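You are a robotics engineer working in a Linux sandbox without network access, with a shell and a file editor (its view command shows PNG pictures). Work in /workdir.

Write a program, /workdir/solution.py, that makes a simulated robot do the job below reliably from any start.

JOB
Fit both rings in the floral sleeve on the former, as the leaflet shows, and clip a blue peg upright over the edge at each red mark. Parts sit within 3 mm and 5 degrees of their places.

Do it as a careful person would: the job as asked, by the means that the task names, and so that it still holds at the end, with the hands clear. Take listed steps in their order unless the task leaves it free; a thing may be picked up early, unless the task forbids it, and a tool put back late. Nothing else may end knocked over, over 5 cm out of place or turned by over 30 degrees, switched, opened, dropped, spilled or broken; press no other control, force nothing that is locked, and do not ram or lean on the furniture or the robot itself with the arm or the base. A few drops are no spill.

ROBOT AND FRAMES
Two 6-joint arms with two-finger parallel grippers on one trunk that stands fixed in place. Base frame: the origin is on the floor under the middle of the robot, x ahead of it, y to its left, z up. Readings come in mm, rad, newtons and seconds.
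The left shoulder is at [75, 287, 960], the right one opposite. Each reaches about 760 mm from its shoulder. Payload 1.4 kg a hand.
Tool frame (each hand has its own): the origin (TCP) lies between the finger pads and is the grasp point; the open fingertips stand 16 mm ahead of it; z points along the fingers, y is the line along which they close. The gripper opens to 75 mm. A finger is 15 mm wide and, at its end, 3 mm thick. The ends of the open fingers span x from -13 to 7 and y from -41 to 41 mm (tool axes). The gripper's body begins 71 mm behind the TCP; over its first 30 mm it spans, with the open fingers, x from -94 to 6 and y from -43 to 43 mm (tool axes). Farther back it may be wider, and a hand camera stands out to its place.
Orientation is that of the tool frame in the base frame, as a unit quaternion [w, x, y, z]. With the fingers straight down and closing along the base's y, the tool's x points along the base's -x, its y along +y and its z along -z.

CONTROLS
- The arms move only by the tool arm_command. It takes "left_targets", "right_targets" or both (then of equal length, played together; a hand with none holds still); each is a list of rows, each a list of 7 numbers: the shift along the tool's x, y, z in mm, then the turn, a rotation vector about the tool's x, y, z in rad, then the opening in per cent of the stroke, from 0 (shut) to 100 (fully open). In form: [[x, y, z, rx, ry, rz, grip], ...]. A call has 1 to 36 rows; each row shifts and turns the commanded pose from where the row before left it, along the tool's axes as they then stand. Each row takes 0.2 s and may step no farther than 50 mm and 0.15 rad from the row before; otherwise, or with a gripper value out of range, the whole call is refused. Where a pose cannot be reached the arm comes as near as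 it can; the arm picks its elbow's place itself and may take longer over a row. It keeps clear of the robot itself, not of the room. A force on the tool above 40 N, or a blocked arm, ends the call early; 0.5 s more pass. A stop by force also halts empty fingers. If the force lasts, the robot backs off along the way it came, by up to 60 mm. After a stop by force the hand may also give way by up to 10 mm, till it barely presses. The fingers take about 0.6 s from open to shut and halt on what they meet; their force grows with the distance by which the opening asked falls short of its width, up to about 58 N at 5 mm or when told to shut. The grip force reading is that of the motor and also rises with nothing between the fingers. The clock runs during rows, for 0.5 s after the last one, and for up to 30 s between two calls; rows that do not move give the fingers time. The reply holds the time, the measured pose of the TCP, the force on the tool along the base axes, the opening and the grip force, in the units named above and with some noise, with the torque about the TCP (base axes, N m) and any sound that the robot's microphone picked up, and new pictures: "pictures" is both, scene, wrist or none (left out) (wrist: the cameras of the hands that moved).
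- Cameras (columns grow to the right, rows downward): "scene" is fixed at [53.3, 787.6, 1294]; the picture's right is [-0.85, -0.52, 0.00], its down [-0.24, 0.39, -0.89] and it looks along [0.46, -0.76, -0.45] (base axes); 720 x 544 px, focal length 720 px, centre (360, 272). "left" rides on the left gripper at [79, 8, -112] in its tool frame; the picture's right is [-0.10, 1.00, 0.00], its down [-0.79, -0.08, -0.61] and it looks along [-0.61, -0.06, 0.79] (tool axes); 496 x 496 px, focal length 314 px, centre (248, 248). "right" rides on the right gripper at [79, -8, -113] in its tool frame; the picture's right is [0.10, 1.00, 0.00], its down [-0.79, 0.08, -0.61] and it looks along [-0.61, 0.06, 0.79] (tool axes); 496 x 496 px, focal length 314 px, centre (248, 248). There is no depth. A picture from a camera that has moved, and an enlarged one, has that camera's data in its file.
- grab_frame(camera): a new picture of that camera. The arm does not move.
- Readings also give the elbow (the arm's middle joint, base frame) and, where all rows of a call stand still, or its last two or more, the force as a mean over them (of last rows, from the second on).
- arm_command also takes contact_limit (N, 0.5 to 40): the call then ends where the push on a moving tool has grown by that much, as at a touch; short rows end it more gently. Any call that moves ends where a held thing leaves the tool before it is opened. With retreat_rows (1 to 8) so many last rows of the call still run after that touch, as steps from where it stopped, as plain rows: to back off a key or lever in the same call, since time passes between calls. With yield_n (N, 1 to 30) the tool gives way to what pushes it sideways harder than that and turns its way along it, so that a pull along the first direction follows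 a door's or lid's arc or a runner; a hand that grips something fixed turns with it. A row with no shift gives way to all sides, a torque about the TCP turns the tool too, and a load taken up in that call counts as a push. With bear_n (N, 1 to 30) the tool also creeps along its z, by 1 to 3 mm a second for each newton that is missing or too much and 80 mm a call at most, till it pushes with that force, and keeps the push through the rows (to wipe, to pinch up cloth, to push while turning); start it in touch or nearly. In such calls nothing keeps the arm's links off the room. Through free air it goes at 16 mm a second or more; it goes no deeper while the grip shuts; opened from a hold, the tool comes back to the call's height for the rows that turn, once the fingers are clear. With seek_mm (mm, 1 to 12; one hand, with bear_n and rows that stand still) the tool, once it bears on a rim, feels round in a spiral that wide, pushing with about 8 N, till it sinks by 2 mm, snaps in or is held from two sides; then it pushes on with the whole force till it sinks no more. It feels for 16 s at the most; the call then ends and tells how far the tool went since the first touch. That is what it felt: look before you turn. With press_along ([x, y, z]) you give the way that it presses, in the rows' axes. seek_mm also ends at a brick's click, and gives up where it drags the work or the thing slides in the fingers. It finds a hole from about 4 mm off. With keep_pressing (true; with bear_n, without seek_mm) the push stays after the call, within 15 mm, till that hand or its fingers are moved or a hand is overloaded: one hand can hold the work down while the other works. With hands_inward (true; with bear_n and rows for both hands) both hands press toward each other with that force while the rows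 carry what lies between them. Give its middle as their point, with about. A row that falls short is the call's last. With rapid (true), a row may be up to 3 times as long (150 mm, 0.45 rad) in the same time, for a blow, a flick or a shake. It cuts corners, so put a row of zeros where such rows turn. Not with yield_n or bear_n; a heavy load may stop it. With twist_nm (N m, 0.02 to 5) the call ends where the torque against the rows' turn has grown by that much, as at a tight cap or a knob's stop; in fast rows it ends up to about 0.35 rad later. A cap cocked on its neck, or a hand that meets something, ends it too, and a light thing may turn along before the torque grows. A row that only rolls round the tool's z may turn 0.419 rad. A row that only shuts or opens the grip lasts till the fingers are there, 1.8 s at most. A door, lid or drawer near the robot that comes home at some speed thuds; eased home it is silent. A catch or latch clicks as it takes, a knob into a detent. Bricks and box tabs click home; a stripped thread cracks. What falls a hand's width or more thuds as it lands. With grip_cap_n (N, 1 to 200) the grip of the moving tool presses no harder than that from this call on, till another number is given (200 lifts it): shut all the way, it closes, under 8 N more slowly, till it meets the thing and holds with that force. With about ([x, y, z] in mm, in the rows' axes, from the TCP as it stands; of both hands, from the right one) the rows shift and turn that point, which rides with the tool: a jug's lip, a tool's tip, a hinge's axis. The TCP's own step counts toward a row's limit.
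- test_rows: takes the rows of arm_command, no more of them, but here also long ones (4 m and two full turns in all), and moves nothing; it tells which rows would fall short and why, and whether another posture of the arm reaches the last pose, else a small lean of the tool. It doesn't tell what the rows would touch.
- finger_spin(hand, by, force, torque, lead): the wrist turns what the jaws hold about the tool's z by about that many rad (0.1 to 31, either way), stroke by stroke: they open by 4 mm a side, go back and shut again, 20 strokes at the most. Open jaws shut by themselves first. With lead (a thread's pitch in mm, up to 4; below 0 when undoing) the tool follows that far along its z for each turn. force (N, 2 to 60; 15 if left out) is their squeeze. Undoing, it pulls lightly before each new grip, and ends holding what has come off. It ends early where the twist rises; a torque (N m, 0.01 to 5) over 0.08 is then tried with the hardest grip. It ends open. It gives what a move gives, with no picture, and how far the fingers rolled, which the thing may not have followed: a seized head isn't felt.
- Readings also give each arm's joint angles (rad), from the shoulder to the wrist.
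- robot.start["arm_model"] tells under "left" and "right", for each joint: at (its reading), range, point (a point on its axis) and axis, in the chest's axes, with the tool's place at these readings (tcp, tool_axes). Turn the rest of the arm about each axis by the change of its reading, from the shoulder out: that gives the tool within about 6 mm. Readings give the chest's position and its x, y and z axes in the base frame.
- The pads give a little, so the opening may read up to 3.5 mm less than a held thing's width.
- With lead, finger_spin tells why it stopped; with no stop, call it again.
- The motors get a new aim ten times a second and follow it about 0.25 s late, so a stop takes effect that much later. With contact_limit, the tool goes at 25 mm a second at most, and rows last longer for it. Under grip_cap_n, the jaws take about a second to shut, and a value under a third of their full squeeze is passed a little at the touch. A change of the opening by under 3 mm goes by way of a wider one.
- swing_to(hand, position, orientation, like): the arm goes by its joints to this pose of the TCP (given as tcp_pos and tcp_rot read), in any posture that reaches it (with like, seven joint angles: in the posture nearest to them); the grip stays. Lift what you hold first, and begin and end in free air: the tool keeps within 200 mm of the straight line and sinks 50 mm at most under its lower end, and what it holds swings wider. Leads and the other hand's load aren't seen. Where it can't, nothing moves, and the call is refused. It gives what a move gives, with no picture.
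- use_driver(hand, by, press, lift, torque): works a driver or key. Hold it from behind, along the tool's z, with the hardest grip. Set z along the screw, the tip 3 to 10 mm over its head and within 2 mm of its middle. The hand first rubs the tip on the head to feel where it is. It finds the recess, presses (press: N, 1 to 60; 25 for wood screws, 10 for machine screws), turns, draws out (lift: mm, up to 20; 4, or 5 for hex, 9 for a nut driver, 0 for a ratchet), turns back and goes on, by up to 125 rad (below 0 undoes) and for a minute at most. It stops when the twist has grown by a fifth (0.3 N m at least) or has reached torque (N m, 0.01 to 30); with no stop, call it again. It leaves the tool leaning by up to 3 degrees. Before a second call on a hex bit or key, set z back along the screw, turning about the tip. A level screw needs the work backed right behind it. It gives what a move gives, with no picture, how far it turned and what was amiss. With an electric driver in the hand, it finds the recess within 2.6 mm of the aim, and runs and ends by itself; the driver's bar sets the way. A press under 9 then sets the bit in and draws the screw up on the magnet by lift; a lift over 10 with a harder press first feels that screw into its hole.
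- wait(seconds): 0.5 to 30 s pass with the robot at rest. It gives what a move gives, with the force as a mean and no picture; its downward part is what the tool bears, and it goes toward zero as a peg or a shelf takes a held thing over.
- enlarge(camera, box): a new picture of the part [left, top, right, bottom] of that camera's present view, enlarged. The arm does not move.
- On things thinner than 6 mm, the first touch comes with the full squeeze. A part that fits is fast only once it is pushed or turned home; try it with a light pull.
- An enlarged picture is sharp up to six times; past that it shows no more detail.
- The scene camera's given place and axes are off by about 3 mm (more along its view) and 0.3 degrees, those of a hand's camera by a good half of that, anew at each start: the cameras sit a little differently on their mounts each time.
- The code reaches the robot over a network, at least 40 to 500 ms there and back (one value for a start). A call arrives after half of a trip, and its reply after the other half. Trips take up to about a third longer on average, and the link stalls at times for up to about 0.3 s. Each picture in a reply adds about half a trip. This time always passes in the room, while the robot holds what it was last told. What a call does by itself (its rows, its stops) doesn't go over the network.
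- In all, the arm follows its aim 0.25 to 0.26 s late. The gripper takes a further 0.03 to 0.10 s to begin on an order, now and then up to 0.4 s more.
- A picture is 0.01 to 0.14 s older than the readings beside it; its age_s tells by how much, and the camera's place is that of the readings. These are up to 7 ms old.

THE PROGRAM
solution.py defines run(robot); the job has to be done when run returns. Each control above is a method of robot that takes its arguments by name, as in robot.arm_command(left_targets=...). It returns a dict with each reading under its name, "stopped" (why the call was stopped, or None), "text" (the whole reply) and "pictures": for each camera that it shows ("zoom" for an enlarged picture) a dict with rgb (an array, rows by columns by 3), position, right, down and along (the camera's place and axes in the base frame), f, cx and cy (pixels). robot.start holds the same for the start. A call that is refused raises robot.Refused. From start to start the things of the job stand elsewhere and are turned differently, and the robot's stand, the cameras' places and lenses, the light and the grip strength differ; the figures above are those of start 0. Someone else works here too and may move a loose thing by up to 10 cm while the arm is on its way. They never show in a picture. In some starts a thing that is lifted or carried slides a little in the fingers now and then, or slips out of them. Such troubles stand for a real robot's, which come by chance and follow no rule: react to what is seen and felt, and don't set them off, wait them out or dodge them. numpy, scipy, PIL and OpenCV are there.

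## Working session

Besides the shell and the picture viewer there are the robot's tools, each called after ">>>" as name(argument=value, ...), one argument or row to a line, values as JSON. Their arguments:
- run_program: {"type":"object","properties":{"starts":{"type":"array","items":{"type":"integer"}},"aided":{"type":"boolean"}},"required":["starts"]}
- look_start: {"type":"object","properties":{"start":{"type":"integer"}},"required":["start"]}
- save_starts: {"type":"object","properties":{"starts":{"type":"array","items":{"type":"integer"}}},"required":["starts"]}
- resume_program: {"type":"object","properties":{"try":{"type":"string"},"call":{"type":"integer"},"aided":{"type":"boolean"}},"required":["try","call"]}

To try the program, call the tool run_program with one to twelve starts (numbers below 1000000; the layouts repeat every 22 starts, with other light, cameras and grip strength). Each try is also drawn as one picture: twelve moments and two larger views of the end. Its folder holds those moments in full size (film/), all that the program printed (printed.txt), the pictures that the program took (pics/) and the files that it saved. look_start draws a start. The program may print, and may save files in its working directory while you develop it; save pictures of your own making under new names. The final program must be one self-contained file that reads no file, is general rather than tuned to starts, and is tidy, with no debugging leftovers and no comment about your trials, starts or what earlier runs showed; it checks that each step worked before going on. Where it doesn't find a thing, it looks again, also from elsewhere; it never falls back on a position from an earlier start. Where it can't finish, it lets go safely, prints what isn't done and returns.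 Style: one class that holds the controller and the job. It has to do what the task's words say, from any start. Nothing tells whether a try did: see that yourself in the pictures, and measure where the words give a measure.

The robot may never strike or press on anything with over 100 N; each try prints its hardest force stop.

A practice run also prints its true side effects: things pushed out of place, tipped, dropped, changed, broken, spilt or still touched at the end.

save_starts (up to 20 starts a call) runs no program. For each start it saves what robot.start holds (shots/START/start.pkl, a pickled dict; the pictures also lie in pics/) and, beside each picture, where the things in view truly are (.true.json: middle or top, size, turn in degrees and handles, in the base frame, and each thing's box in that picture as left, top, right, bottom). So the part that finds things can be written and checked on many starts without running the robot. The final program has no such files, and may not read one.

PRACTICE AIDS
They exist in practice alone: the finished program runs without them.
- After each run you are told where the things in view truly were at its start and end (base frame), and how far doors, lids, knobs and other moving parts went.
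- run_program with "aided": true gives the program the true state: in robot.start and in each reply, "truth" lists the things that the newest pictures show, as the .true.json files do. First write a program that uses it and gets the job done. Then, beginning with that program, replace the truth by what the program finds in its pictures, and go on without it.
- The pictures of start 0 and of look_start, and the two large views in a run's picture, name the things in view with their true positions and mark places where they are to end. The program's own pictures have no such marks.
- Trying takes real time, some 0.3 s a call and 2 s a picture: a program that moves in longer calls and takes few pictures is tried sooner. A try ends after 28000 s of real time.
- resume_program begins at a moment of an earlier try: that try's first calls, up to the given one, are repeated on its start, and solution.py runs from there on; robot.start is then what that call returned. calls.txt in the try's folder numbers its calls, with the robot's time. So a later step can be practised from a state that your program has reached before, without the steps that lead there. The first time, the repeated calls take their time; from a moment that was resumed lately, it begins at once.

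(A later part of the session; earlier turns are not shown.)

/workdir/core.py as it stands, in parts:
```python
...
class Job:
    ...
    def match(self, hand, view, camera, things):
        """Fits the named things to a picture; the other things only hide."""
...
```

```bash
cd /workdir && cat > cz.py <<'E'
import sys,re,glob,numpy as np
np.set_printoptions(precision=1,suppress=True,linewidth=200)
rows=[]
for d in sorted(glob.glob(f'runs/{sys.argv[1]}_*')):
    L=open(d+'/log.txt').read().split('\n'); on=False; z=829; ev=[]
    S={int(l.split()[0]):np.array(l.split()[1:],float) for l in open(d+'/sends.txt')}
    T={};V={}
    for l in L:
        m=re.match(r'\[(\d+) ',l)
        if not m: continue
        c=int(m[1])
        if 'TRUE sleeve [' in l: T[c]=l.split('TRUE ')[1]
        if 'LEVERS' in l: V[c]=l.split('LEVERS ')[1].split('|')[0]
        if 'clip_peg right 0' in l: on=True
        if on and 'SUNK' in l: ev.append((c,l.split('up ')[1].split('spare')[0]))
    at=lambda D,c:D[max(k for k in D if k<=c)]
    sz=lambda c:float(re.search(r'sleeve \[[^,]*,[^,]*, ([0-9.]*)',at(T,c))[1])
    for c,s in ev:
        if c+1 in S and S[c+1][1]==1 and np.allclose(S[c+1][3:9],S[c][3:9]):
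            j=sz(c+1)-sz(c)
            rows.append([j,*map(float,re.findall(r'-?[0-9.]+',s))])
            if j>1.5: print(d[5:],c,s,'\n   ',at(V,c-1),'>',at(V,c),'>',at(V,c+1),'\n   ',at(T,c),'\n   ',at(T,c+1))
r=np.array(rows); print(len(r)); 
for m in (r[:,0]>1.5,r[:,0]<1.5): print(m.sum(),r[m].mean(0),r[m].std(0))
E
python3 cz.py 038; grep -A2 HOLD runs/038*/log.txt | cut -c1-150
```

```text
038_start0 317 [-0.8 -0.2 -1.1] [0.1 0.7 0. ]  
    6:9.6 7:10.6 8:11.2  > 6:9.6 7:10.6 8:11.2  > 0:11.6 6:9.8 7:10.0 8:9.8  
    sleeve [634.0, 41.0, 830.0] ring [635.  41. 888.] 0:-3.5 4:-0.5 5:+0.5 6:-0.5 7:-1.5 8:-0.5 
    sleeve [633.0, 39.0, 834.0] ring [635.  40. 889.] 0:-0.5 4:+3.5 5:+2.5 6:+0.5 7:-0.5 8:+1.5
038_start10 439 [-1.2  0.6  0.4] [ 0.  -0.  -0.2]  
    6:9.2 7:9.4 8:10.9  > 6:9.2 7:9.4 8:11.0  > 0:9.3 6:9.5 7:8.9 8:8.9  
    sleeve [533.0, -111.0, 833.0] ring [ 534. -109.  889.] 0:-1.5 4:+3.5 5:+1.5 6:+1.5 7:+1.5 8:-0.5 
    sleeve [531.0, -111.0, 841.0] ring [ 533. -107.  890.] 0:+4.5 4:+19.5 5:+8.5 6:+6.5 7:+4.5 8:+3.5
038_start13 300 [-1.1  0.2 -1.1] [ 0.  -0.  -0.2]  
    6:10.9 7:10.9 8:12.0  > 6:10.9 7:10.8 8:11.8  > 0:11.9 6:11.0 7:10.5 8:10.7  
    sleeve [634.0, -59.0, 830.0] ring [636. -59. 888.] 0:-3.5 4:-0.5 5:-1.5 6:-1.5 7:-0.5 8:-1.5 
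    sleeve [634.0, -58.0, 834.0] ring [635. -57. 889.] 0:-0.5 4:+4.5 5:+2.5 6:+1.5 7:+1.5 8:+1.5
038_start17 362 [ 0.5 -0.5  0.3] [ 0.5 -0.5 -0.1]  
    4:10.2 6:8.6 7:9.8 8:10.2  > 4:10.1 6:8.5 7:9.7 8:10.2  > 0:10.4 4:9.5 6:8.5 7:9.4 8:9.2  
    sleeve [533.0, -109.0, 833.0] ring [ 535. -109.  889.] 0:-0.5 4:+2.5 5:+2.5 6:+3.5 7:+0.5 8:+1.5 
    sleeve [533.0, -110.0, 836.0] ring [ 535. -108.  889.] 0:+2.5 4:+7.5 5:+5.5 6:+4.5 7:+0.5 8:+2.5
038_start3 357 [-0.6  0.3  0.6] [ 0.4 -0.5  0.2]  
    6:9.1 7:10.3 8:11.1  > 6:9.0 7:10.3 8:11.1  > 0:9.6 6:9.1 7:9.9 8:9.4  
    sleeve [534.0, -109.0, 832.0] ring [ 535. -108.  889.] 0:-1.5 4:+0.5 5:+2.5 6:+1.5 7:-1.5 8:-0.5 
    sleeve [533.0, -110.0, 840.0] ring [ 535. -106.  890.] 0:+5.5 4:+11.5 5:+9.5 6:+5.5 7:+1.5 8:+3.5
038_start5 355 [-1.   0.7 -0.4] [-0.1  0.2 -0.1]  
    6:9.3 7:9.7 8:10.6  > 6:9.2 7:9.7 8:10.5  > 0:10.5 6:8.9 7:9.2 8:9.2  
    sleeve [632.0, -61.0, 832.0] ring [633. -60. 889.] 0:-2.5 4:+1.5 5:+1.5 6:+1.5 7:+0.5 8:+0.5 
    sleeve [631.0, -63.0, 837.0] ring [633. -60. 889.] 0:+3.5 4:+7.5 5:+4.5 6:+2.5 7:+1.5 8:+3.5
038_start9 324 [ 0.7  0.9 -0.2] [-0.1  0.1 -0.1]  
    6:8.7 7:10.3 8:11.8  > 6:8.7 7:10.3 8:11.7  > 0:9.2 6:8.7 7:9.8 8:9.3  
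    sleeve [584.0, -109.0, 830.0] ring [ 586. -109.  888.] 0:-2.5 4:+5.5 5:-0.5 6:+1.5 7:-1.5 8:-1.5 
    sleeve [583.0, -110.0, 840.0] ring [ 586. -106.  890.] 0:+6.5 4:+20.5 5:+9.5 6:+7.5 7:+3.5 8:+3.5
58
7 [ 6.  -0.5  0.3 -0.2  0.1 -0.  -0.1] [2.4 0.7 0.5 0.6 0.2 0.4 0.1]
51 [ 0.  -0.4  0.4 -0.   0.  -0.1 -0. ] [0.2 0.7 0.5 0.8 0.2 0.3 0.2]
runs/038_start0/log.txt:[268 t380] HOLDING
runs/038_start0/log.txt-[269 t380] TRUE sleeve [632.0, 41.0, 830.0] ring [632.  42. 888.] 4:-1.5 5:-0.5 6:-1.5 7:-3.5
runs/038_start0/log.txt-[269 t391] LEVERS 4:10.4 5:9.5 6:9.8 7:11.7 | <module> run attempt turn_former
--
runs/038_start13/log.txt:[254 t296] HOLDING
runs/038_start13/log.txt-[255 t296] TRUE sleeve [632.0, -59.0, 830.0] ring [632. -58. 888.] 4:-0.5 5:-1.5 6:-2.5 7:-0.5
runs/038_start13/log.txt-[255 t307] LEVERS 4:11.5 5:11.0 6:10.7 7:10.9 | <module> run attempt turn_former
```

```bash
cd /workdir && for s in 0 13; do grep -E 'LEVERS|HOLD|TRUE' runs/038_start$s/log.txt | grep -B4 -A5 HOLD | cut -c1-130; done; for s in 9 17; do echo; grep -E 'LEVERS|#####|TRUE' runs/038_start$s/log.txt | sed -n '/turn_former/,/EXP/p' | grep -v -E ':\+[12][0-9]\.|:\+3[0-9]\.' | sed -E 's/\.0([],])/\1/g; s/ \| .* ([a-z_]+ [a-z_]+ [a-z_]+)$/ | \1/' | cut -c1-125; done
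```

```text
[258 t363] LEVERS 4:10.9 5:9.6 6:9.9 7:11.8 | clip_peg release_peg let_go set_grip
[263 t371] LEVERS 6:9.9 7:11.8 | stand_by travel follow play
[264 t375] LEVERS 4:10.9 5:9.6 6:9.9 7:11.8 | turn_former travel follow play
[268 t379] TRUE sleeve [632.0, 41.0, 829.0] ring [632.  42. 888.] 4:-1.5 5:-1.5 6:-1.5 7:-3.5
[268 t380] HOLDING
[269 t380] TRUE sleeve [632.0, 41.0, 830.0] ring [632.  42. 888.] 4:-1.5 5:-0.5 6:-1.5 7:-3.5
[269 t391] LEVERS 4:10.4 5:9.5 6:9.8 7:11.7 | <module> run attempt turn_former
[270 t391] TRUE sleeve [634.0, 41.0, 830.0] ring [635.  41. 888.] 2:-1.5 3:-0.5 4:-1.5 5:-2.5
[270 t394] LEVERS 4:10.5 5:9.5 6:9.9 7:11.4 | attempt turn_former follow play
[274 t397] TRUE sleeve [634.0, 41.0, 830.0] ring [635.  41. 888.] 4:-1.5 5:-0.5 6:-1.5 7:-2.5
[244 t282] LEVERS 4:11.4 5:11.0 6:11.3 7:11.6 | clip_peg release_peg let_go set_grip
[249 t289] LEVERS 7:11.6 | stand_by travel follow play
[250 t292] LEVERS 4:11.4 5:11.0 6:11.3 7:11.6 | turn_former travel follow play
[254 t296] LEVERS 4:11.3 5:11.0 6:11.3 7:11.6 | run attempt turn_former set_grip
[254 t296] HOLDING
[255 t296] TRUE sleeve [632.0, -59.0, 830.0] ring [632. -58. 888.] 4:-0.5 5:-1.5 6:-2.5 7:-0.5
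[255 t307] LEVERS 4:11.5 5:11.0 6:10.7 7:10.9 | <module> run attempt turn_former
[256 t307] TRUE sleeve [634.0, -59.0, 830.0] ring [636. -59. 888.] 3:-0.5 4:-1.5 5:-1.5 6:-0.5
[256 t310] LEVERS 4:11.1 5:10.8 6:11.0 7:11.2 | attempt turn_former follow play
[260 t312] TRUE sleeve [634.0, -59.0, 830.0] ring [636. -59. 888.] 4:-0.5 5:-1.5 6:-1.5 7:-0.5

[125 t168] ##### turn_former right 2 2.79
[133 t180] TRUE sleeve [584, -111, 829] ring [ 584. -110.  888.] 
[134 t181] TRUE sleeve [585, -110, 829] ring [ 585. -109.  888.] 
[137 t188] ##### clip_peg right 4
[153 t213] TRUE sleeve [585, -110, 829] ring [ 585. -109.  888.] 4:-3.5
[154 t217] TRUE sleeve [585, -110, 829] ring [ 585. -109.  888.] 4:+5.5
[155 t218] TRUE sleeve [585, -110, 829] ring [ 585. -109.  888.] 4:-6.5
[156 t220] TRUE sleeve [585, -110, 829] ring [ 585. -109.  888.] 4:+4.5
[157 t221] TRUE sleeve [585, -110, 829] ring [ 585. -109.  888.] 4:-2.5
[158 t223] TRUE sleeve [585, -110, 829] ring [ 585. -109.  888.] 4:-1.5
[158 t224] LEVERS 4:10.1 | release_peg let_go set_grip
[162 t227] ##### turn_former left 2 2.09
[170 t243] TRUE sleeve [585, -110, 829] ring [ 585. -109.  888.] 3:-1.5
[173 t249] ##### clip_peg right 5
[174 t249] TRUE sleeve [585, -110, 829] ring [ 585. -109.  888.] 4:-1.5
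[190 t280] TRUE sleeve [585, -110, 829] ring [ 585. -109.  888.] 4:-1.5 5:+0.5
[191 t284] TRUE sleeve [585, -110, 829] ring [ 585. -109.  888.] 4:-1.5 5:+4.5
[192 t285] TRUE sleeve [585, -110, 829] ring [ 585. -109.  888.] 4:-1.5 5:+8.5
[193 t286] TRUE sleeve [585, -110, 829] ring [ 585. -109.  888.] 4:-1.5 5:-5.5
[193 t287] LEVERS 4:10.0 | sink follow play
[194 t287] TRUE sleeve [585, -110, 829] ring [ 585. -109.  888.] 4:-1.5 5:+2.5
[195 t289] TRUE sleeve [585, -110, 829] ring [ 585. -109.  888.] 4:-1.5 5:-1.5
[196 t292] LEVERS 4:10.1 5:10.2 | release_peg let_go set_grip
[200 t295] ##### clip_peg right 6
[218 t323] TRUE sleeve [585, -110, 829] ring [ 585. -109.  888.] 4:-1.5 5:-1.5 6:+0.5
[219 t327] TRUE sleeve [585, -110, 829] ring [ 585. -109.  888.] 4:-1.5 5:-1.5 6:+3.5
[220 t328] TRUE sleeve [585, -110, 829] ring [ 585. -109.  888.] 4:-1.5 5:-1.5 6:+5.5
[220 t329] LEVERS 4:10.1 5:10.3 | settle follow play
[221 t329] TRUE sleeve [585, -110, 829] ring [ 585. -109.  888.] 4:-1.5 5:-1.5 6:-0.5
[221 t331] LEVERS 4:10.1 5:10.2 | sink follow play
[222 t332] LEVERS 4:10.4 5:10.1 6:10.7 | release_peg let_go set_grip
[226 t335] ##### turn_former right 0 2.79
[231 t345] LEVERS 4:10.3 5:10.0 6:10.6 | attempt turn_former set_grip
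[232 t345] TRUE sleeve [582, -109, 829] ring [ 583. -109.  888.] 2:-1.5 3:-1.5 4:-0.5
[232 t349] LEVERS 4:10.2 5:9.9 6:10.4 | turn_former follow play
[235 t352] ##### clip_peg right 7
[236 t352] TRUE sleeve [582, -109, 829] ring [ 583. -109.  888.] 4:-1.5 5:-1.5 6:-0.5
[251 t377] TRUE sleeve [582, -109, 829] ring [ 583. -109.  888.] 4:-1.5 5:-1.5 6:-0.5 7:-2.5
[251 t381] LEVERS 4:10.2 5:10.0 6:10.4 | sink follow play
[252 t381] TRUE sleeve [582, -110, 829] ring [ 583. -109.  888.] 4:-1.5 5:-1.5 6:-0.5 7:-2.5
[252 t382] LEVERS 4:10.6 5:9.9 6:9.9 7:11.5 | release_peg let_go set_grip
[256 t385] ##### turn_former left 0 2.09
[257 t390] LEVERS 6:9.9 7:11.5 | travel follow play
[258 t394] LEVERS 4:10.6 5:9.9 6:9.9 7:11.5 | travel follow play
[265 t402] TRUE sleeve [582, -110, 829] ring [ 583. -109.  888.] 4:-1.5 5:-1.5 6:-0.5 7:-1.5
[265 t403] LEVERS 4:10.5 5:9.9 6:9.8 7:11.5 | attempt turn_former set_grip
[266 t403] TRUE sleeve [585, -108, 830] ring [ 586. -109.  888.] 3:-0.5 4:-1.5 5:-0.5 6:-1.5
[266 t406] LEVERS 4:10.5 5:9.8 6:9.7 7:11.3 | turn_former follow play
[269 t409] ##### clip_peg right 8
[270 t409] TRUE sleeve [585, -108, 830] ring [ 586. -109.  888.] 4:-0.5 5:-1.5 6:-0.5 7:-1.5
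[270 t413] LEVERS 7:11.3 | travel follow play
[277 t431] LEVERS 5:9.7 6:9.7 7:11.3 | travel follow play
[279 t433] LEVERS 4:10.5 5:9.7 6:9.7 7:11.3 | bring_peg watch look
[286 t438] TRUE sleeve [584, -108, 830] ring [ 586. -109.  888.] 4:-0.5 5:-1.5 6:-0.5 7:-1.5 8:-2.5
[286 t442] LEVERS 4:10.4 5:9.7 6:9.7 7:11.4 | sink follow play
[287 t442] TRUE sleeve [585, -109, 830] ring [ 586. -109.  888.] 4:+4.5 5:-0.5 6:+1.5 7:-1.5 8:-2.5
[287 t443] LEVERS 4:9.3 5:10.1 6:8.9 7:10.5 8:11.9 | release_peg let_go set_grip
[291 t446] ##### clip_peg right 0
[292 t453] LEVERS 8:11.9 | travel follow play
[298 t464] LEVERS 6:8.9 7:10.5 8:12.0 | travel follow play
[307 t471] TRUE sleeve [585, -109, 830] ring [ 586. -109.  888.] 0:-2.5 4:+4.5 5:-0.5 6:+1.5 7:-1.5 8:-2.5
[307 t474] LEVERS 6:8.9 7:10.6 8:11.9 | sink follow play
[308 t474] TRUE sleeve [585, -109, 830] ring [ 586. -109.  888.] 0:-3.5 4:+4.5 5:-0.5 6:+1.5 7:-1.5 8:-1.5
[308 t476] LEVERS 0:13.0 6:9.0 7:10.0 8:11.0 | release_peg let_go set_grip
[319 t487] TRUE sleeve [585, -109, 830] ring [ 586. -109.  888.] 0:+7.5 4:+4.5 5:-0.5 6:+1.5 7:-1.5 8:-1.5
[319 t488] LEVERS 6:8.7 7:10.3 8:11.7 | rise follow play
[319 t488] ##### EXP 0

[122 t148] ##### turn_former right 2 2.79
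[129 t159] TRUE sleeve [534, -111, 829] ring [ 533. -110.  888.] 
[130 t160] TRUE sleeve [535, -108, 829] ring [ 535. -108.  888.] 
[133 t167] ##### clip_peg right 4
[150 t191] TRUE sleeve [535, -109, 829] ring [ 535. -108.  888.] 4:-1.5
[151 t194] TRUE sleeve [535, -109, 829] ring [ 534. -109.  889.] 4:-1.5
[151 t195] LEVERS 4:10.1 | release_peg let_go set_grip
[155 t198] ##### turn_former left 2 2.09
[163 t213] TRUE sleeve [534, -110, 829] ring [ 535. -109.  888.] 3:-1.5
[163 t216] LEVERS 4:10.0 | turn_former follow play
[166 t219] ##### clip_peg right 5
[167 t219] TRUE sleeve [534, -110, 829] ring [ 535. -109.  888.] 4:-1.5
[183 t248] TRUE sleeve [534, -110, 829] ring [ 535. -109.  888.] 4:-1.5 5:-1.5
[184 t251] TRUE sleeve [535, -110, 829] ring [ 535. -109.  888.] 4:-1.5 5:-1.5
[184 t252] LEVERS 4:10.0 5:9.8 | release_peg let_go set_grip
[188 t255] ##### clip_peg right 6
[206 t281] TRUE sleeve [535, -110, 829] ring [ 535. -109.  888.] 4:-1.5 5:-1.5 6:-0.5
[207 t286] LEVERS 4:10.4 5:9.7 6:9.8 | release_peg let_go set_grip
[211 t288] ##### turn_former right 0 2.79
[217 t296] TRUE sleeve [535, -110, 829] ring [ 535. -109.  888.] 4:-1.5 5:-0.5 6:-0.5
[217 t298] LEVERS 4:10.3 5:9.7 6:9.7 | attempt turn_former set_grip
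[218 t298] TRUE sleeve [533, -109, 829] ring [ 534. -109.  888.] 2:-0.5 3:-0.5 4:-0.5
[218 t302] LEVERS 4:10.2 5:9.6 6:9.6 | turn_former follow play
[221 t304] ##### clip_peg right 7
[222 t304] TRUE sleeve [533, -109, 829] ring [ 534. -109.  888.] 4:-0.5 5:-0.5 6:-0.5
[240 t330] TRUE sleeve [533, -109, 829] ring [ 534. -109.  888.] 4:-0.5 5:-0.5 6:-0.5 7:-3.5
[241 t334] TRUE sleeve [533, -110, 829] ring [ 534. -109.  888.] 4:-0.5 5:-0.5 6:-0.5 7:-3.5
[241 t335] LEVERS 4:10.9 5:9.8 6:9.2 7:11.4 | release_peg let_go set_grip
[245 t338] ##### turn_former left 0 2.09
[246 t343] LEVERS 6:9.2 7:11.4 | travel follow play
[247 t346] LEVERS 4:10.9 5:9.8 6:9.2 7:11.4 | travel follow play
[252 t352] TRUE sleeve [533, -110, 829] ring [ 533. -109.  888.] 4:-0.5 5:-0.5 6:-0.5 7:-3.5
[252 t353] LEVERS 4:10.8 5:9.7 6:9.2 7:11.4 | attempt turn_former set_grip
[253 t353] TRUE sleeve [533, -109, 830] ring [ 535. -108.  888.] 3:-0.5 4:-0.5 5:-0.5 6:-3.5
[253 t355] LEVERS 4:10.7 5:9.7 6:9.2 7:11.3 | turn_former follow play
[256 t358] ##### clip_peg right 8
[257 t358] TRUE sleeve [533, -109, 830] ring [ 535. -108.  888.] 4:-0.5 5:-0.5 6:-0.5 7:-3.5
[257 t362] LEVERS 7:11.3 | travel follow play
[264 t380] LEVERS 4:10.7 5:9.7 6:9.2 7:11.3 | travel follow play
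[275 t387] TRUE sleeve [533, -109, 830] ring [ 535. -108.  888.] 4:-0.5 5:-0.5 6:-0.5 7:-3.5 8:-1.5
[276 t392] LEVERS 4:11.4 5:10.1 6:9.1 7:10.7 8:11.2 | release_peg let_go set_grip
[280 t395] ##### clip_peg right 0
[281 t401] LEVERS 8:11.2 | travel follow play
[287 t412] LEVERS 6:9.1 7:10.7 8:11.2 | travel follow play
[289 t413] LEVERS 4:11.4 6:9.1 7:10.7 8:11.2 | bring_peg watch look
[291 t416] LEVERS 5:10.1 6:9.1 7:10.7 8:11.2 | go follow play
[292 t416] LEVERS 4:11.4 6:9.1 7:10.7 8:11.2 | settle follow play
[297 t421] LEVERS 5:10.1 6:9.1 7:10.7 8:11.2 | settle follow play
[300 t422] TRUE sleeve [533, -109, 830] ring [ 535. -108.  888.] 0:-1.5 4:-0.5 5:-0.5 6:+0.5 7:-3.5 8:-1.5
[300 t425] LEVERS 4:11.4 6:9.1 7:10.7 8:11.1 | sink follow play
[301 t425] TRUE sleeve [534, -109, 830] ring [ 535. -108.  888.] 0:-1.5 4:-0.5 5:-0.5 6:+0.5 7:-3.5 8:-1.5
[301 t426] LEVERS 0:12.1 4:11.7 6:9.2 7:10.5 8:10.7 | release_peg let_go set_grip
[311 t435] TRUE sleeve [534, -109, 830] ring [ 535. -108.  888.] 0:+4.5 4:-0.5 5:-0.5 6:+0.5 7:-3.5 8:-1.5
[311 t437] LEVERS 4:11.5 6:9.1 7:10.6 8:11.0 | rise follow play
[311 t437] ##### EXP 0
```

```bash
cd /workdir/toy && python3 -c "import mujoco;print(mujoco.__version__)"; cat tr.py; echo ------; cat tr2.py; echo -----; cat gl.py; tail -12 a.txt b.txt | cut -c1-200
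```

```text
3.10.0
from toy import *
np.set_printoptions(precision=2,suppress=True,linewidth=200)
def tr(n,seed,speed=125,show=False,**o):
    rng=np.random.default_rng(seed); m=model(n,rng,err=rng.normal(0,.9,3),**o); d=mujoco.MjData(m)
    marks=[4,5,6,7,8,0,1,2,3][:n]
    for k in marks: d.joint(f'j{k}').qpos=(15 if k==marks[-1] else 10.5)*D
    for s in(1,-1): d.joint(f'f{s}').qpos=.0033
    z=lambda:(d.body('sleeve').xpos[2]-.077)*1e3
    def nm(g):
        b=m.geom_bodyid[g]; return m.body(b).name or (m.body(m.body_parentid[b]).name or 'pad')+'L'
    for i in range(int(1.0/m.opt.timestep)):
        d.ctrl[:]=min((6+(d.time-.6)*speed),28)/2e3*(d.time>.6); mujoco.mj_step(m,d)
        if i%int(.04/m.opt.timestep)==0 or (.6<d.time<.7 and i%3==0):
            k=np.argsort(d.contact.dist); seen={}
            for c in k: seen.setdefault(nm(d.contact.geom1[c])+'-'+nm(d.contact.geom2[c]),round(d.contact.dist[c]*1e3,1))
            print(f'{d.time:.3f} z{z():.2f}',d.ncon,d.solver_niter[0],np.array([d.joint(f'j{k}').qpos[0]/D for k in marks]).round(1),' '.join(f'{a}:{b}' for a,b in list(seen.items())[:4]))
if __name__=='__main__': tr(int(sys.argv[1]),int(sys.argv[2]),**eval(sys.argv[3]))
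------
from sc import *
base=dict(solimp='0.99 0.999 0.001',arm=2e-6,damp=1e-3,mesh=False,th=1)
seeds=[s for s in range(70) if one((s,base))[1]>1]
for seed in seeds[:3]:
    n=6; rng=np.random.default_rng(seed); err=rng.normal(0,.8,3); m=model(n,rng,err=err,**base); d=mujoco.MjData(m)
    print('seed',seed,err)
    marks=[4,5,6,7,8,0,1,2,3][:n]
    for k in marks: d.joint(f'j{k}').qpos=(15 if k==marks[-1] else 11)*D
    for s in(1,-1): d.joint(f'f{s}').qpos=.0033
    d.qpos[2]+=1.5e-3
    def nm(g):
        b=m.geom_bodyid[g]; return (m.body(b).name or (m.body(m.body_parentid[b]).name or 'pad')+'L').replace('sleeve','S').replace('ring','R').replace('padL','F')
    dt=m.opt.timestep; m.opt.timestep=dt/6; mujoco.mj_step(m,d,int(.08/m.opt.timestep)); m.opt.timestep=dt
    mujoco.mj_step(m,d,int(.1/dt)); rows=[]; f=np.zeros(6); first=None
    for i in range(180):
        d.ctrl[:]=min((6+i*dt*125),28)/2e3; mujoco.mj_step(m,d); F={}
        for c in range(d.ncon):
            k=nm(d.contact.geom1[c])+'-'+nm(d.contact.geom2[c])
            if 'p0' in k: mujoco.mj_contactForce(m,d,c,f); F[k]=F.get(k,0)+f[0]
        v=np.array([d.joint(f'j{k}').qvel[0] for k in marks])
        if first is None and abs(v).max()>12: first=i
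        rows.append(f"{i} z{(d.body('sleeve').xpos[2]-.077)*1e3:.1f} a{d.joint('j0').qpos[0]/D:.1f} {v.round().astype(int)} "+' '.join(f'{k}:{x:.0f}' for k,x in F.items()))
    print('\n'.join(rows[max(first-11,0):first+5]))
-----
from toy import *
np.set_printoptions(precision=2,suppress=True,linewidth=200)
def gl(n,seed,speed=125,lift=0,**o):
    rng=np.random.default_rng(seed); m=model(n,rng,err=rng.normal(0,.6,3),**o); d=mujoco.MjData(m)
    marks=[4,5,6,7,8,0,1,2,3][:n]
    for k in marks: d.joint(f'j{k}').qpos=(15 if k==marks[-1] else 11)*D
    for s in(1,-1): d.joint(f'f{s}').qpos=.0033
    d.qpos[2]+=lift/1e3
    z=lambda:(d.body('sleeve').xpos[2]-.077)*1e3
    def nm(g):
        b=m.geom_bodyid[g]; return m.body(b).name or (m.body(m.body_parentid[b]).name or 'pad')+'L'
    ev=[]; zs=[]; last=0; v=[]
    for i in range(int(1.0/m.opt.timestep)):
        d.ctrl[:]=min((6+(d.time-.6)*speed),28)/2e3*(d.time>.6); mujoco.mj_step(m,d)
        mask=np.minimum(m.geom_bodyid[d.contact.geom1],m.geom_bodyid[d.contact.geom2])<=2
        dist=d.contact.dist*mask
        if len(dist):
            c=dist.argmin()
            if dist[c]<last-1e-3: ev.append((round(d.time,3),nm(d.contact.geom1[c]),nm(d.contact.geom2[c]),round(dist[c]*1e3,1).item(),d.contact.frame[c][2].round(2).item()))
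            last=dist[c]
        zs.append(z()); v.append(np.abs(d.qvel[:3]).max())
    zs=np.array(zs); k=len(zs)//10
    return zs[3*k],(zs[6*k]-zs[4*k])/.2,zs[-1]-zs[6*k],np.mean(v[4*k:6*k])*1e3,np.mean([d.joint(f'j{k}').qpos[0]/D for k in marks]),ev
if __name__=='__main__':
    base=dict(solimp='0.99 0.999 0.001',arm=2e-5,damp=3e-3,lift=1.5)
    for o in eval(sys.argv[1]):
        t=time.time(); rs=[gl(o.get('n',6),s,**{k:v for k,v in {**base,**o}.items() if k!='n'}) for s in range(int(sys.argv[2]))]
        r=np.array([x[:5] for x in rs]); ev=[x[5][0] for x in rs if x[5]]
        print(o,'start',np.median(r[:,0]).round(2),r[:,0].max().round(2),'creep',np.median(r[:,1]).round(3),'jump',np.sort(r[:,2])[-3:],'buzz',np.median(r[:,3]).round(2),'ang',r[:,4].mean().round(1),len(ev),ev[:3],f'{time.time()-t:.0f}s',flush=True)tail: option used in invalid context -- 1
```

```bash
cd /workdir/toy && time python3 tr2.py | cut -c1-150
```

```text
seed 38 [1.16 0.11 0.22]
0 z1.4 a15.3 [0 0 0 0 0 0] R-p0L:1 p0-F:8 p0L-F:10
1 z1.4 a15.2 [ 0  0  0  0  0 -1] p0-F:3 p0L-F:3
2 z1.4 a14.9 [ 0  0  0  0  0 -2] R-p0L:0 p0-F:2 p0L-F:3
3 z1.4 a14.3 [ 0  0  0  0  0 -5] p0-F:3 p0L-F:3
4 z1.4 a13.6 [ 0  0  0  0  0 -6] R-p0L:1 p0-F:2 p0L-F:3
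5 z1.4 a13.1 [ 1  0  0  0 -1 -4] S-p0:2 R-p0L:2 p0-F:1 p0L-F:1
6 z1.4 a12.7 [ 1  1  0 -1 -1 -4] S-p0:2 R-p0L:2 p0-F:1 p0L-F:1
7 z1.4 a12.3 [ 2  1  0 -1 -1 -4] S-p0:2 R-p0L:2 p0-F:1 p0L-F:1
8 z1.4 a11.9 [ 2  1  0 -1 -1 -3] S-p0:2 R-p0L:2 p0-F:1 p0L-F:1
9 z1.4 a11.1 [ 1  1  0  0 -1 -7] S-p0:2 R-p0L:2 p0L-F:0
10 z1.4 a10.9 [ 0  0  0  0  0 -2] S-p0:2 R-p0L:2 p0-F:0
11 z1.4 a10.8 [-23   0   0   0   0  -1] S-p0:2 R-p0L:2 p0-F:0
12 z1.4 a10.9 [1 0 0 0 0 1] S-p0:3 R-p0L:3 p0-F:0
13 z1.4 a11.0 [24  0  0  0  0  1] S-p0:3 R-p0L:2
14 z1.4 a11.1 [-2  0  0  0  0  1] S-p0:2 R-p0L:2
15 z1.4 a11.2 [-14   0   0   0   0   1] S-p0:3 R-p0L:2
real	0m12.614s
user	0m12.695s
sys	0m0.084s
```

```bash
cd /workdir && head -12 runs/037_start3/printed.txt | sed 's/np.float64//g'; grep -l experim runs/0[23]*/log.txt; for r in 028_start0 029_start1 031_start11 032_start11 034_start1; do echo $r; sed -n '/^def run(robot)/,$p' runs/$r/solution.py | grep -v STATE | cut -c1-170 | head -24; done
```

```text
empty  [20, 20] extra 0.4 w 20.4 F 0.1  
empty  [20, 20] extra 0.1 w 20.4 F 0.1  
empty  [21, 21] extra 0.1 w 20.4 F 0.1  
empty  [21.5, 21.5] extra 0.5 w 21.4 F 0.1  
empty  [25, 25] extra 0.1 w 25.0 F 0.0  
empty  (10, (25.5), (29.5), (30.0)) extra 0.1 w 29.2 F 0.1  
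empty  [31, 32, 33, 34, 35, 40] extra 0.2 w 40.2 F 0.1  
empty move [20, 20] extra 0.3 w 20.3 F 0.1  
empty move [20, 20] extra 0.3 w 20.3 F 0.0  
empty move [21, 21] extra 0.0 w 20.3 F 0.1  
empty move [21.5, 21.5] extra 0.6 w 21.5 F 0.1  
empty move [25, 25] extra 0.1 w 25.1 F 0.0  
runs/026_start0/log.txt
runs/026_start1/log.txt
runs/026_start11/log.txt
runs/026_start9/log.txt
028_start0
def run(robot):
    j=begin(robot); out=open('exp.txt','w',buffering=1)
    rng=np.random.default_rng(1)
    for hand,q0 in (('right',[0.625,0.78,0.883,0.456,1.412,-0.176]),('left',[0.404,0.78,0.86,0.763,1.939,0.416])):
        arm=j.arms[hand]; q0=np.array(q0); home=arm.q.copy()
        if hand=='right':
            l=j.arms['left']; q=l.q.copy(); q[0]+=0.0
            try: j.swing('left',inverse(l.chain,pose([330,330,1030],tool_axes(0,15*DEG)))[0])
            except Exception as e: print(e)
            left_home=l.q.copy()
        j.swing(hand,q0)
        def J(q=None):
            T,Jm=forward(arm.chain,arm.q if q is None else q); return carry(T[:3,:3]@CORNER)@Jm
        def z(q): return apply(forward(arm.chain,q)[0],CORNER)[2]
        def two(dz,q,ds):
            q=q.copy()
            p0=apply(forward(arm.chain,q)[0],CORNER); out_=unit((p0-arm.chain.points[0])*[1,1,0]); q[1]+=ds
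            for _ in range(4):
                e=p0+Z*dz-apply(forward(arm.chain,q)[0],CORNER); A=np.array([out_,Z])@J(q)[:3,2:4]
                q[2:4]+=np.linalg.solve(A,[e@out_,e[2]])
            return q
        for rep in range(8):
            for ds,n in ((0,4),(12,4),(24,4),(24,2),(-15,4),(-15,2)):
                mid=q0+rng.normal(0,0.004,6)*[0,0,1,1,0,0]
029_start1
def run(robot):
    j=begin(robot); hand='right'; arm=j.arms[hand]
    def T(): return forward(arm.chain,arm.q)[0]
    for tag,row in (('x .04',[.04,0,0,0,0,0]),('x -.04',[-.04,0,0,0,0,0]),('rz .0004',[0,0,0,0,0,.0004]),('rz -.0004',[0,0,0,0,0,-.0004]),('rz .00004',[0,0,0,0,0,.00004])
        a=T()
        for _ in range(8 if '00004' not in tag else 24): j.note(j.robot.arm_command(right_targets=[row+[100]]*36))
        s=inv(a)@T(); print(tag,s[:3,3],rotvec(s[:3,:3])*1e3)
    # drift with exact rows, out and back
    q0=inverse(arm.chain,pose([450,-300,1030],tool_axes(0,45*DEG)))[0]; j.swing(hand,q0); rng=np.random.default_rng(0)
    for rep in range(12):
        for _ in range(4):
            q1=q0+rng.uniform(-1,1,6)*[.3,.1,.2,.3,.4,.6]
            j.play(hand,list(np.linspace(q0,q1,16)[1:])+list(np.linspace(q1,q0-0.04,14)[1:])+list(np.linspace(q0-0.04,q0,5)[1:]))
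        e=offset(forward(arm.chain,q0)[0],T()); print(rep,e[:3],e[3:]*1e3)

031_start11
def run(robot):
    j=begin(robot); out=open('exp.txt','w',buffering=1)
    r=robot.test_rows(right_targets=[[0,0,0,0,0,0,100]]); print({k:(v if k!='text' else v[:200]) for k,v in r.items()})
    hand='right'; arm=j.arms[hand]
    j.swing('left',inverse(j.arms['left'].chain,pose([330,330,1030],tool_axes(0,15*DEG)))[0])
    def z(q): return apply(forward(arm.chain,q)[0],CORNER)[2]
    def two(dz,q,ds):
        q=q.copy(); T,Jm=forward(arm.chain,q)
        p0=apply(T,CORNER); out_=unit((p0-arm.chain.points[0])*[1,1,0]); q[1]+=ds
        for _ in range(4):
            T,Jm=forward(arm.chain,q)
            e=p0+Z*dz-apply(T,CORNER); A=np.array([out_,Z])@(carry(T[:3,:3]@CORNER)@Jm)[:3,2:4]
            q[2:4]+=np.linalg.solve(A,[e@out_,e[2]])
        return q
    def sample(tag,goal,secs=3.2):
        t0=j.readings['time_s']; rows=[]
        while True:
            rows.append((j.readings['time_s']-t0,z(arm.q)-z(goal),*((arm.q-arm.aim)[1:4]*1e3)))
            if rows[-1][0]>secs: break
            j.note(robot.enlarge(camera=hand,box=[200,200,290,290]))
        rows=np.array(rows); print('#',tag,'spare',round(inverse(arm.chain,forward(arm.chain,arm.q)[0])[1]),file=out)
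        for n,c in zip('tzsew',rows.T): print(n,' '.join(f'{v:5.1f}' for v in c),file=out)
    for q0 in ([0.625,0.875,0.82,0.49,1.39,-0.176],):
        q0=np.array(q0); j.swing(hand,q0)
032_start11
def run(robot):
    j=begin(robot); out=open('exp.txt','w',buffering=1)
    hand='right'; arm=j.arms[hand]
    for r in (j.robot.grab_frame(camera=hand), j.robot.enlarge(camera=hand,box=[200,200,290,290])):
        print({k:(v if k not in('text','pictures','truth') else str(v)[:300] if k=='text' else '') for k,v in r.items()}, {k:v for p in r['pictures'].values() for k,v in 
    j.swing('left',inverse(j.arms['left'].chain,pose([330,330,1030],tool_axes(0,15*DEG)))[0])
    def z(q): return apply(forward(arm.chain,q)[0],CORNER)[2]
    def two(dz,q,ds):
        q=q.copy(); T,Jm=forward(arm.chain,q)
        p0=apply(T,CORNER); out_=unit((p0-arm.chain.points[0])*[1,1,0]); q[1]+=ds
        for _ in range(4):
            T,Jm=forward(arm.chain,q)
            e=p0+Z*dz-apply(T,CORNER); A=np.array([out_,Z])@(carry(T[:3,:3]@CORNER)@Jm)[:3,2:4]
            q[2:4]+=np.linalg.solve(A,[e@out_,e[2]])
        return q
    def sample(tag,goal):
        q=arm.q.copy()
        print(tag,j.robot.count,z(q)-z(goal),*((q-arm.aim)[1:4]*1e3),file=out)
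        for k in range(22):
            p=j.robot.enlarge(camera=hand,box=[200,200,290,290])['pictures']['zoom']
            T=pose(p['position'],Rotation.from_matrix(np.column_stack([p[k] for k in ('right','down','along')])).as_matrix())@inv(arm.mount)
            for _ in range(2):
                A,Jm=forward(arm.chain,q); q=q+np.linalg.solve(Jm,offset(T,A))
            print(tag,j.robot.count,z(q)-z(goal),*((q-arm.aim)[1:4]*1e3),file=out)
034_start1
def run(robot):
    j=begin(robot); hand='right'; arm=j.arms[hand]
    j.survey(); j.stand_by('left')
    j.straddle_peg(hand,8,j.rail_hold(hand,8,j.world[8].pose,50*DEG))
    def call(tag,rows,**o):
        t=j.readings['time_s']; r=j.note(j.robot.arm_command(right_targets=rows,**o))
        print(tag,o,'dt',round(r['time_s']-t,2),'w',j.width(hand),'F',r['right_finger_force'],[l for l in r['text'].split('\n') if not l.startswith(('left','right','time'
    for cap in (12,8,6,5,4,3,2,1):
        call('shut',[STILL+[0]],grip_cap_n=200)
        call(' cap',[STILL+[0]],grip_cap_n=cap)
        call(' more',[STILL+[0]]*3)
        call(' open',[STILL+[37]])
    call('shut',[STILL+[0]],grip_cap_n=200)
    for w in (3.1,6.2,9.3,12.4,15.5,18.6): call(f' to {w}',[STILL+[w/.75]])
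    for n in (3,6,12):
        call('shut',[STILL+[0]]); call(f' ramp{n}',[STILL+[w/.75] for w in np.linspace(7,13,n)])
```

```bash
cd /workdir && sed -E "s/'grip_cap_n': //; s/\[.*//" runs/034_start1/printed.txt | cut -c1-60 | paste - - - - | cut -c1-190; sed -n 13,16p runs/037_start3/printed.txt | cut -c1-100; grep -v '  L[0-9]' runs/037_start3/log.txt | sed -n '/\[64 /,/\[70 /p' | cut -c1-160;  sed -n 60,72p runs/037_start3/calls.txt
```

```text
shut {200} dt 1.0 w 6.4 F 56.1 	 cap {12} dt 1.2 w 6.9 F 14.9 	 more {} dt 1.2 w 6.9 F 14.7 	 open {} dt 1.0 w 28.0 F 0.0 
shut {200} dt 0.9 w 6.3 F 55.7 	 cap {8} dt 0.8 w 7.4 F 11.2 	 more {} dt 1.1 w 7.4 F 11.4 	 open {} dt 1.0 w 27.1 F 0.0 
shut {200} dt 1.0 w 6.3 F 55.7 	 cap {6} dt 0.7 w 7.5 F 8.1 	 more {} dt 1.2 w 7.5 F 8.2 	 open {} dt 0.9 w 27.5 F 0.0 
shut {200} dt 1.0 w 5.9 F 55.8 	 cap {5} dt 1.2 w 7.0 F 8.5 	 more {} dt 1.2 w 7.0 F 8.1 	 open {} dt 1.0 w 27.6 F 0.1 
shut {200} dt 0.9 w 5.7 F 55.6 	 cap {4} dt 1.3 w 7.2 F 8.0 	 more {} dt 1.1 w 7.2 F 7.8 	 open {} dt 1.0 w 27.4 F 0.0 
shut {200} dt 0.9 w 5.9 F 55.7 	 cap {3} dt 0.8 w 7.3 F 7.0 	 more {} dt 1.2 w 7.4 F 6.9 	 open {} dt 0.9 w 27.4 F 0.0 
shut {200} dt 1.0 w 6.0 F 55.4 	 cap {2} dt 1.4 w 7.7 F 6.1 	 more {} dt 1.2 w 7.7 F 6.2 	 open {} dt 1.0 w 27.6 F 0.1 
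shut {200} dt 0.9 w 5.6 F 56.3 	 cap {1} dt 1.8 w 7.9 F 5.9 	 more {} dt 1.8 w 8.0 F 5.9 	 open {} dt 1.0 w 28.3 F 0.1 
shut {200} dt 0.9 w 5.9 F 55.8 	 to 3.1 {} dt 1.3 w 6.3 F 24.3 	 to 6.2 {} dt 1.3 w 7.6 F 9.7 	 to 9.3 {} dt 1.2 w 9.5 F 3.5 
 to 12.4 {} dt 1.3 w 12.6 F 0.1 	 to 15.5 {} dt 1.3 w 15.2 F 0.0 	 to 18.6 {} dt 1.2 w 18.4 F 0.0 	shut {} dt 1.0 w 6.0 F 56.3 
 ramp3 {} dt 1.8 w 12.7 F 0.0 	shut {} dt 1.0 w 6.2 F 55.7 	 ramp6 {} dt 2.0 w 13.4 F 0.1 	shut {} dt 0.9 w 5.9 F 55.9 
 ramp12 {} dt 3.9 w 13.1 F 0.1 			
empty move (10, np.float64(25.5), np.float64(29.5), np.float64(30.0)) extra 0.9 w 30.2 F 0.0  
empty move [31, 32, 33, 34, 35, 40] extra 0.2 w 40.1 F 0.0  
peg  [9.5, 9.5] extra 0.1 w 9.9 F 0.1  
   shut  [0, 0] extra 0.3 w 0.1 F 38.5  
[64 t78] HEARD thud fetch_peg lift_peg rise follow play
[64 t80] grip 6.1 49.7
[67 t82] HEARD thud _run_module_as_main _run_code <module> run
[68 t92] HEARD thud, thud _run_module_as_main _run_code <module> run
[70 t100] fetch right 4 50.0 -85.0
60 76.2 s wait
61 76.2 s grab_frame
62 77.3 s arm_command
63 78.1 s arm_command
64 79.9 s arm_command
65 80.9 s arm_command
66 81.9 s wait
67 91.7 s arm_command
68 97.3 s arm_command
69 98.8 s arm_command
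70 99.8 s arm_command
71 101.4 s arm_command
72 102.5 s wait
```

```bash
cd /workdir && cat > solution.py <<'E'
import numpy as np
def run(robot):
    T=[0]
    def call(ws,move=0,**o):
        rows=[[0,0,move*(-1)**k,0,0,0,round(float(w)/.75,3)] for k,w in enumerate(ws)]
        r=robot.arm_command(right_targets=rows,**o); e=r['time_s']-T[0]-.5-.2*len(ws); T[0]=r['time_s']
        return r['right_grip_width'],e
    for move,o in ((0,{}),(0.3,{}),(0,dict(grip_cap_n=2))):
        for step,ns in ((0.1,(3,6,9,12,15,18,21,24,30,36)),(0.25,(1,2,3,4,5,6,7,8,10,12,14,16,20)),(0.5,(1,2,3,4,5,6,8,10)),(1,(1,2,3,4,5))):
            out=[]
            for n in ns:
                w0,_=call([10,20],grip_cap_n=200)
                w,e=call(20+step*np.arange(1,n+1),move,**o)
                out.append(f'{n*step:.2f}:{w0-20:.1f}>{w-20:.1f}({e:.1f})')
            print(move,o,step,' '.join(out))
    call([10,20],grip_cap_n=200)
    print('single',[call([20+.25*k])[0] for k in range(1,20)])
E
```

```text
(no output)
```

>>> run_program(
  starts=[3],
  aided=true,
)

```text
start 3: the program ran to its end; ended at 450 s after 236 calls; force stops 0; side effects: none; picture: runs/039_start3/film.png
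truly, at the start (base frame, mm): plain ring middle [429.0, 235.0, 767.0], turned -90.0 degrees; floral sleeve middle [534.0, 80.0, 807.0], turned -90.0 degrees; spoked ring middle [529.0, -350.0, 773.0], turned -90.0 degrees; blue peg middle [362.0, -246.0, 806.0], turned 0.0 degrees; blue peg middle [362.0, -277.0, 806.0], turned 0.0 degrees; blue peg middle [362.0, -308.0, 806.0], turned 0.0 degrees; blue peg middle [362.0, -339.0, 806.0], turned 0.0 degrees; blue peg middle [362.0, -370.0, 806.0], turned 0.0 degrees; blue peg middle [362.0, -401.0, 806.0], turned 0.0 degrees; blue peg middle [362.0, -432.0, 806.0], turned 0.0 degrees; blue peg middle [362.0, -463.0, 806.0], turned 0.0 degrees; blue peg middle [362.0, -494.0, 806.0], turned 0.0 degrees; blue peg lever middle [354.0, -339.0, 803.0], turned to 9.7 degrees (shut 0.0, open 15.0); blue peg lever middle [354.0, -308.0, 803.0], turned to 9.7 degrees (shut 0.0, open 15.0); blue peg lever middle [354.0, -370.0, 803.0], turned to 9.7 degrees (shut 0.0, open 15.0); blue peg lever middle [354.0, -277.0, 803.0], turned to 9.7 degrees (shut 0.0, open 15.0)
truly, at the end (base frame, mm): plain ring middle [429.0, 235.0, 767.0], turned -90.0 degrees; floral sleeve middle [534.0, 80.0, 807.0], turned -90.0 degrees; spoked ring middle [529.0, -350.0, 773.0], turned -90.0 degrees; blue peg middle [362.0, -246.0, 806.0], turned 0.0 degrees; blue peg middle [362.0, -277.0, 806.0], turned 0.0 degrees; blue peg middle [362.0, -308.0, 806.0], turned 0.0 degrees; blue peg middle [362.0, -339.0, 806.0], turned 0.0 degrees; blue peg middle [362.0, -370.0, 806.0], turned 0.0 degrees; blue peg middle [362.0, -401.0, 806.0], turned 0.0 degrees; blue peg middle [362.0, -432.0, 806.0], turned 0.0 degrees; blue peg middle [362.0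, -463.0, 806.0], turned 0.0 degrees; blue peg middle [362.0, -494.0, 806.0], turned 0.0 degrees; blue peg lever middle [354.0, -339.0, 803.0], turned to 9.7 degrees (shut 0.0, open 15.0); blue peg lever middle [354.0, -308.0, 803.0], turned to 9.7 degrees (shut 0.0, open 15.0); blue peg lever middle [354.0, -370.0, 803.0], turned to 9.7 degrees (shut 0.0, open 15.0); blue peg lever middle [354.0, -277.0, 803.0], turned to 9.7 degrees (shut 0.0, open 15.0)
truly, parts that move: blue peg lever turns from 0 (shut) to 15 (open) degrees: 9.7 at the start, 9.7 to 9.7 on the way, 9.7 at the end; blue peg lever turns from 0 (shut) to 15 (open) degrees: 9.7 at the start, 9.7 to 9.7 on the way, 9.7 at the end; blue peg lever turns from 0 (shut) to 15 (open) degrees: 9.7 at the start, 9.7 to 9.7 on the way, 9.7 at the end; blue peg lever turns from 0 (shut) to 15 (open) degrees: 9.7 at the start, 9.7 to 9.7 on the way, 9.7 at the end
0 {} 0.1 0.30:0.2>0.2(0.0) 0.60:0.2>0.2(0.1) 0.90:0.2>0.2(0.0) 1.20:0.1>1.2(0.6) 1.50:0.3>0.9(0.1) 1.80:0.3>1.1(0.1) 2.10:0.0>1.2(0.1) 2.40:0.3>2.1(0.5) 3.00:0.4>2.5(0.1) 3.60:0.3>3.4(0.6)
0 {} 0.25 0.25:-0.2>-0.2(0.1) 0.50:-0.2>-0.2(0.1) 0.75:-0.2>-0.2(0.0) 1.00:-0.2>0.8(0.6) 1.25:-0.3>1.1(0.1) 1.50:0.2>1.3(0.1) 1.75:0.1>1.3(0.1) 2.00:-0.1>2.2(0.6) 2.50:0.3>2.0(0.1) 3.00:0.0>2.9(0.5) 3.50:0.3>3.1(0.1) 4.00:0.1>2.9(0.1) 5.00:0.2>5.1(0.8)
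0 {} 0.5 0.50:-0.1>-0.1(0.1) 1.00:0.2>0.2(0.0) 1.50:0.2>1.4(0.6) 2.00:0.4>1.4(0.6) 2.50:0.2>2.4(0.5) 3.00:-0.2>2.8(0.1) 4.00:-0.1>3.7(0.5) 5.00:-0.3>4.8(0.6)
0 {} 1 1.00:0.5>0.5(-0.0) 2.00:0.5>2.6(0.6) 3.00:0.6>3.2(0.6) 4.00:0.2>4.2(0.1) 5.00:0.2>4.3(0.1)
0.3 {} 0.1 0.30:0.0>0.0(-0.0) 0.60:0.0>0.0(0.1) 0.90:0.0>0.0(-0.0) 1.20:0.0>0.8(0.6) 1.50:0.0>0.8(0.0) 1.80:0.2>1.0(0.1) 2.10:-0.1>2.1(0.5) 2.40:0.5>2.6(0.6) 3.00:0.1>2.1(0.0) 3.60:-0.1>2.7(0.1)
0.3 {} 0.25 0.25:-0.3>-0.3(0.0) 0.50:-0.3>-0.3(0.1) 0.75:-0.3>-0.3(0.1) 1.00:-0.3>1.1(0.6) 1.25:-0.2>0.8(0.6) 1.50:0.2>0.8(-0.0) 1.75:-0.1>1.1(0.1) 2.00:0.1>1.9(0.6) 2.50:-0.1>1.7(0.1) 3.00:0.1>2.7(0.7) 3.50:-0.1>3.4(0.1) 4.00:0.5>3.4(0.0) 5.00:0.4>4.2(0.1)
0.3 {} 0.5 0.50:0.3>0.3(0.1) 1.00:0.3>0.3(0.1) 1.50:0.3>1.5(0.6) 2.00:0.3>2.5(0.6) 2.50:0.5>2.2(0.6) 3.00:0.3>3.5(0.4) 4.00:0.1>4.2(0.6) 5.00:0.5>5.5(0.8)
0.3 {} 1 1.00:0.3>0.3(0.1) 2.00:0.3>2.4(0.6) 3.00:0.1>3.3(0.6) 4.00:0.5>4.4(0.6) 5.00:0.0>5.6(0.1)
0 {'grip_cap_n': 2} 0.1 0.30:0.3>0.3(0.0) 0.60:0.3>0.3(0.1) 0.90:0.3>0.3(0.1) 1.20:0.3>1.2(0.6) 1.50:0.2>0.8(0.1) 1.80:0.2>1.2(0.1) 2.10:0.1>1.0(0.1) 2.40:-0.4>2.2(0.1) 3.00:0.1>1.8(0.1) 3.60:-0.5>2.9(0.1)
0 {'grip_cap_n': 2} 0.25 0.25:0.0>0.0(0.1) 0.50:0.0>0.0(-0.0) 0.75:0.0>0.0(0.1) 1.00:0.0>0.0(0.1) 1.25:0.0>0.0(0.1) 1.50:0.0>1.1(0.6) 1.75:0.0>0.9(0.6) 2.00:0.3>1.4(0.1) 2.50:0.0>2.3(0.5) 3.00:0.0>3.1(0.7) 3.50:0.0>3.2(0.5) 4.00:0.2>3.2(0.1) 5.00:0.3>4.9(0.5)
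0 {'grip_cap_n': 2} 0.5 0.50:0.2>0.2(0.1) 1.00:0.2>0.9(0.6) 1.50:-0.2>1.1(0.5) 2.00:-0.2>2.1(0.6) 2.50:-0.1>4.3(0.6) 3.00:0.6>3.7(0.7) 4.00:0.5>3.6(0.1) 5.00:-0.5>4.3(0.5)
0 {'grip_cap_n': 2} 1 1.00:0.6>0.6(0.1) 2.00:0.6>2.7(0.6) 3.00:0.4>2.6(0.6) 4.00:0.5>3.3(-0.0) 5.00:0.4>4.4(0.1)
single [20.2, 20.2, 20.2, 20.2, 20.2, 21.1, 21.1, 21.1, 21.1, 22.0, 22.0, 22.0, 22.0, 23.2, 23.2, 23.2, 23.2, 24.2, 24.2]
```

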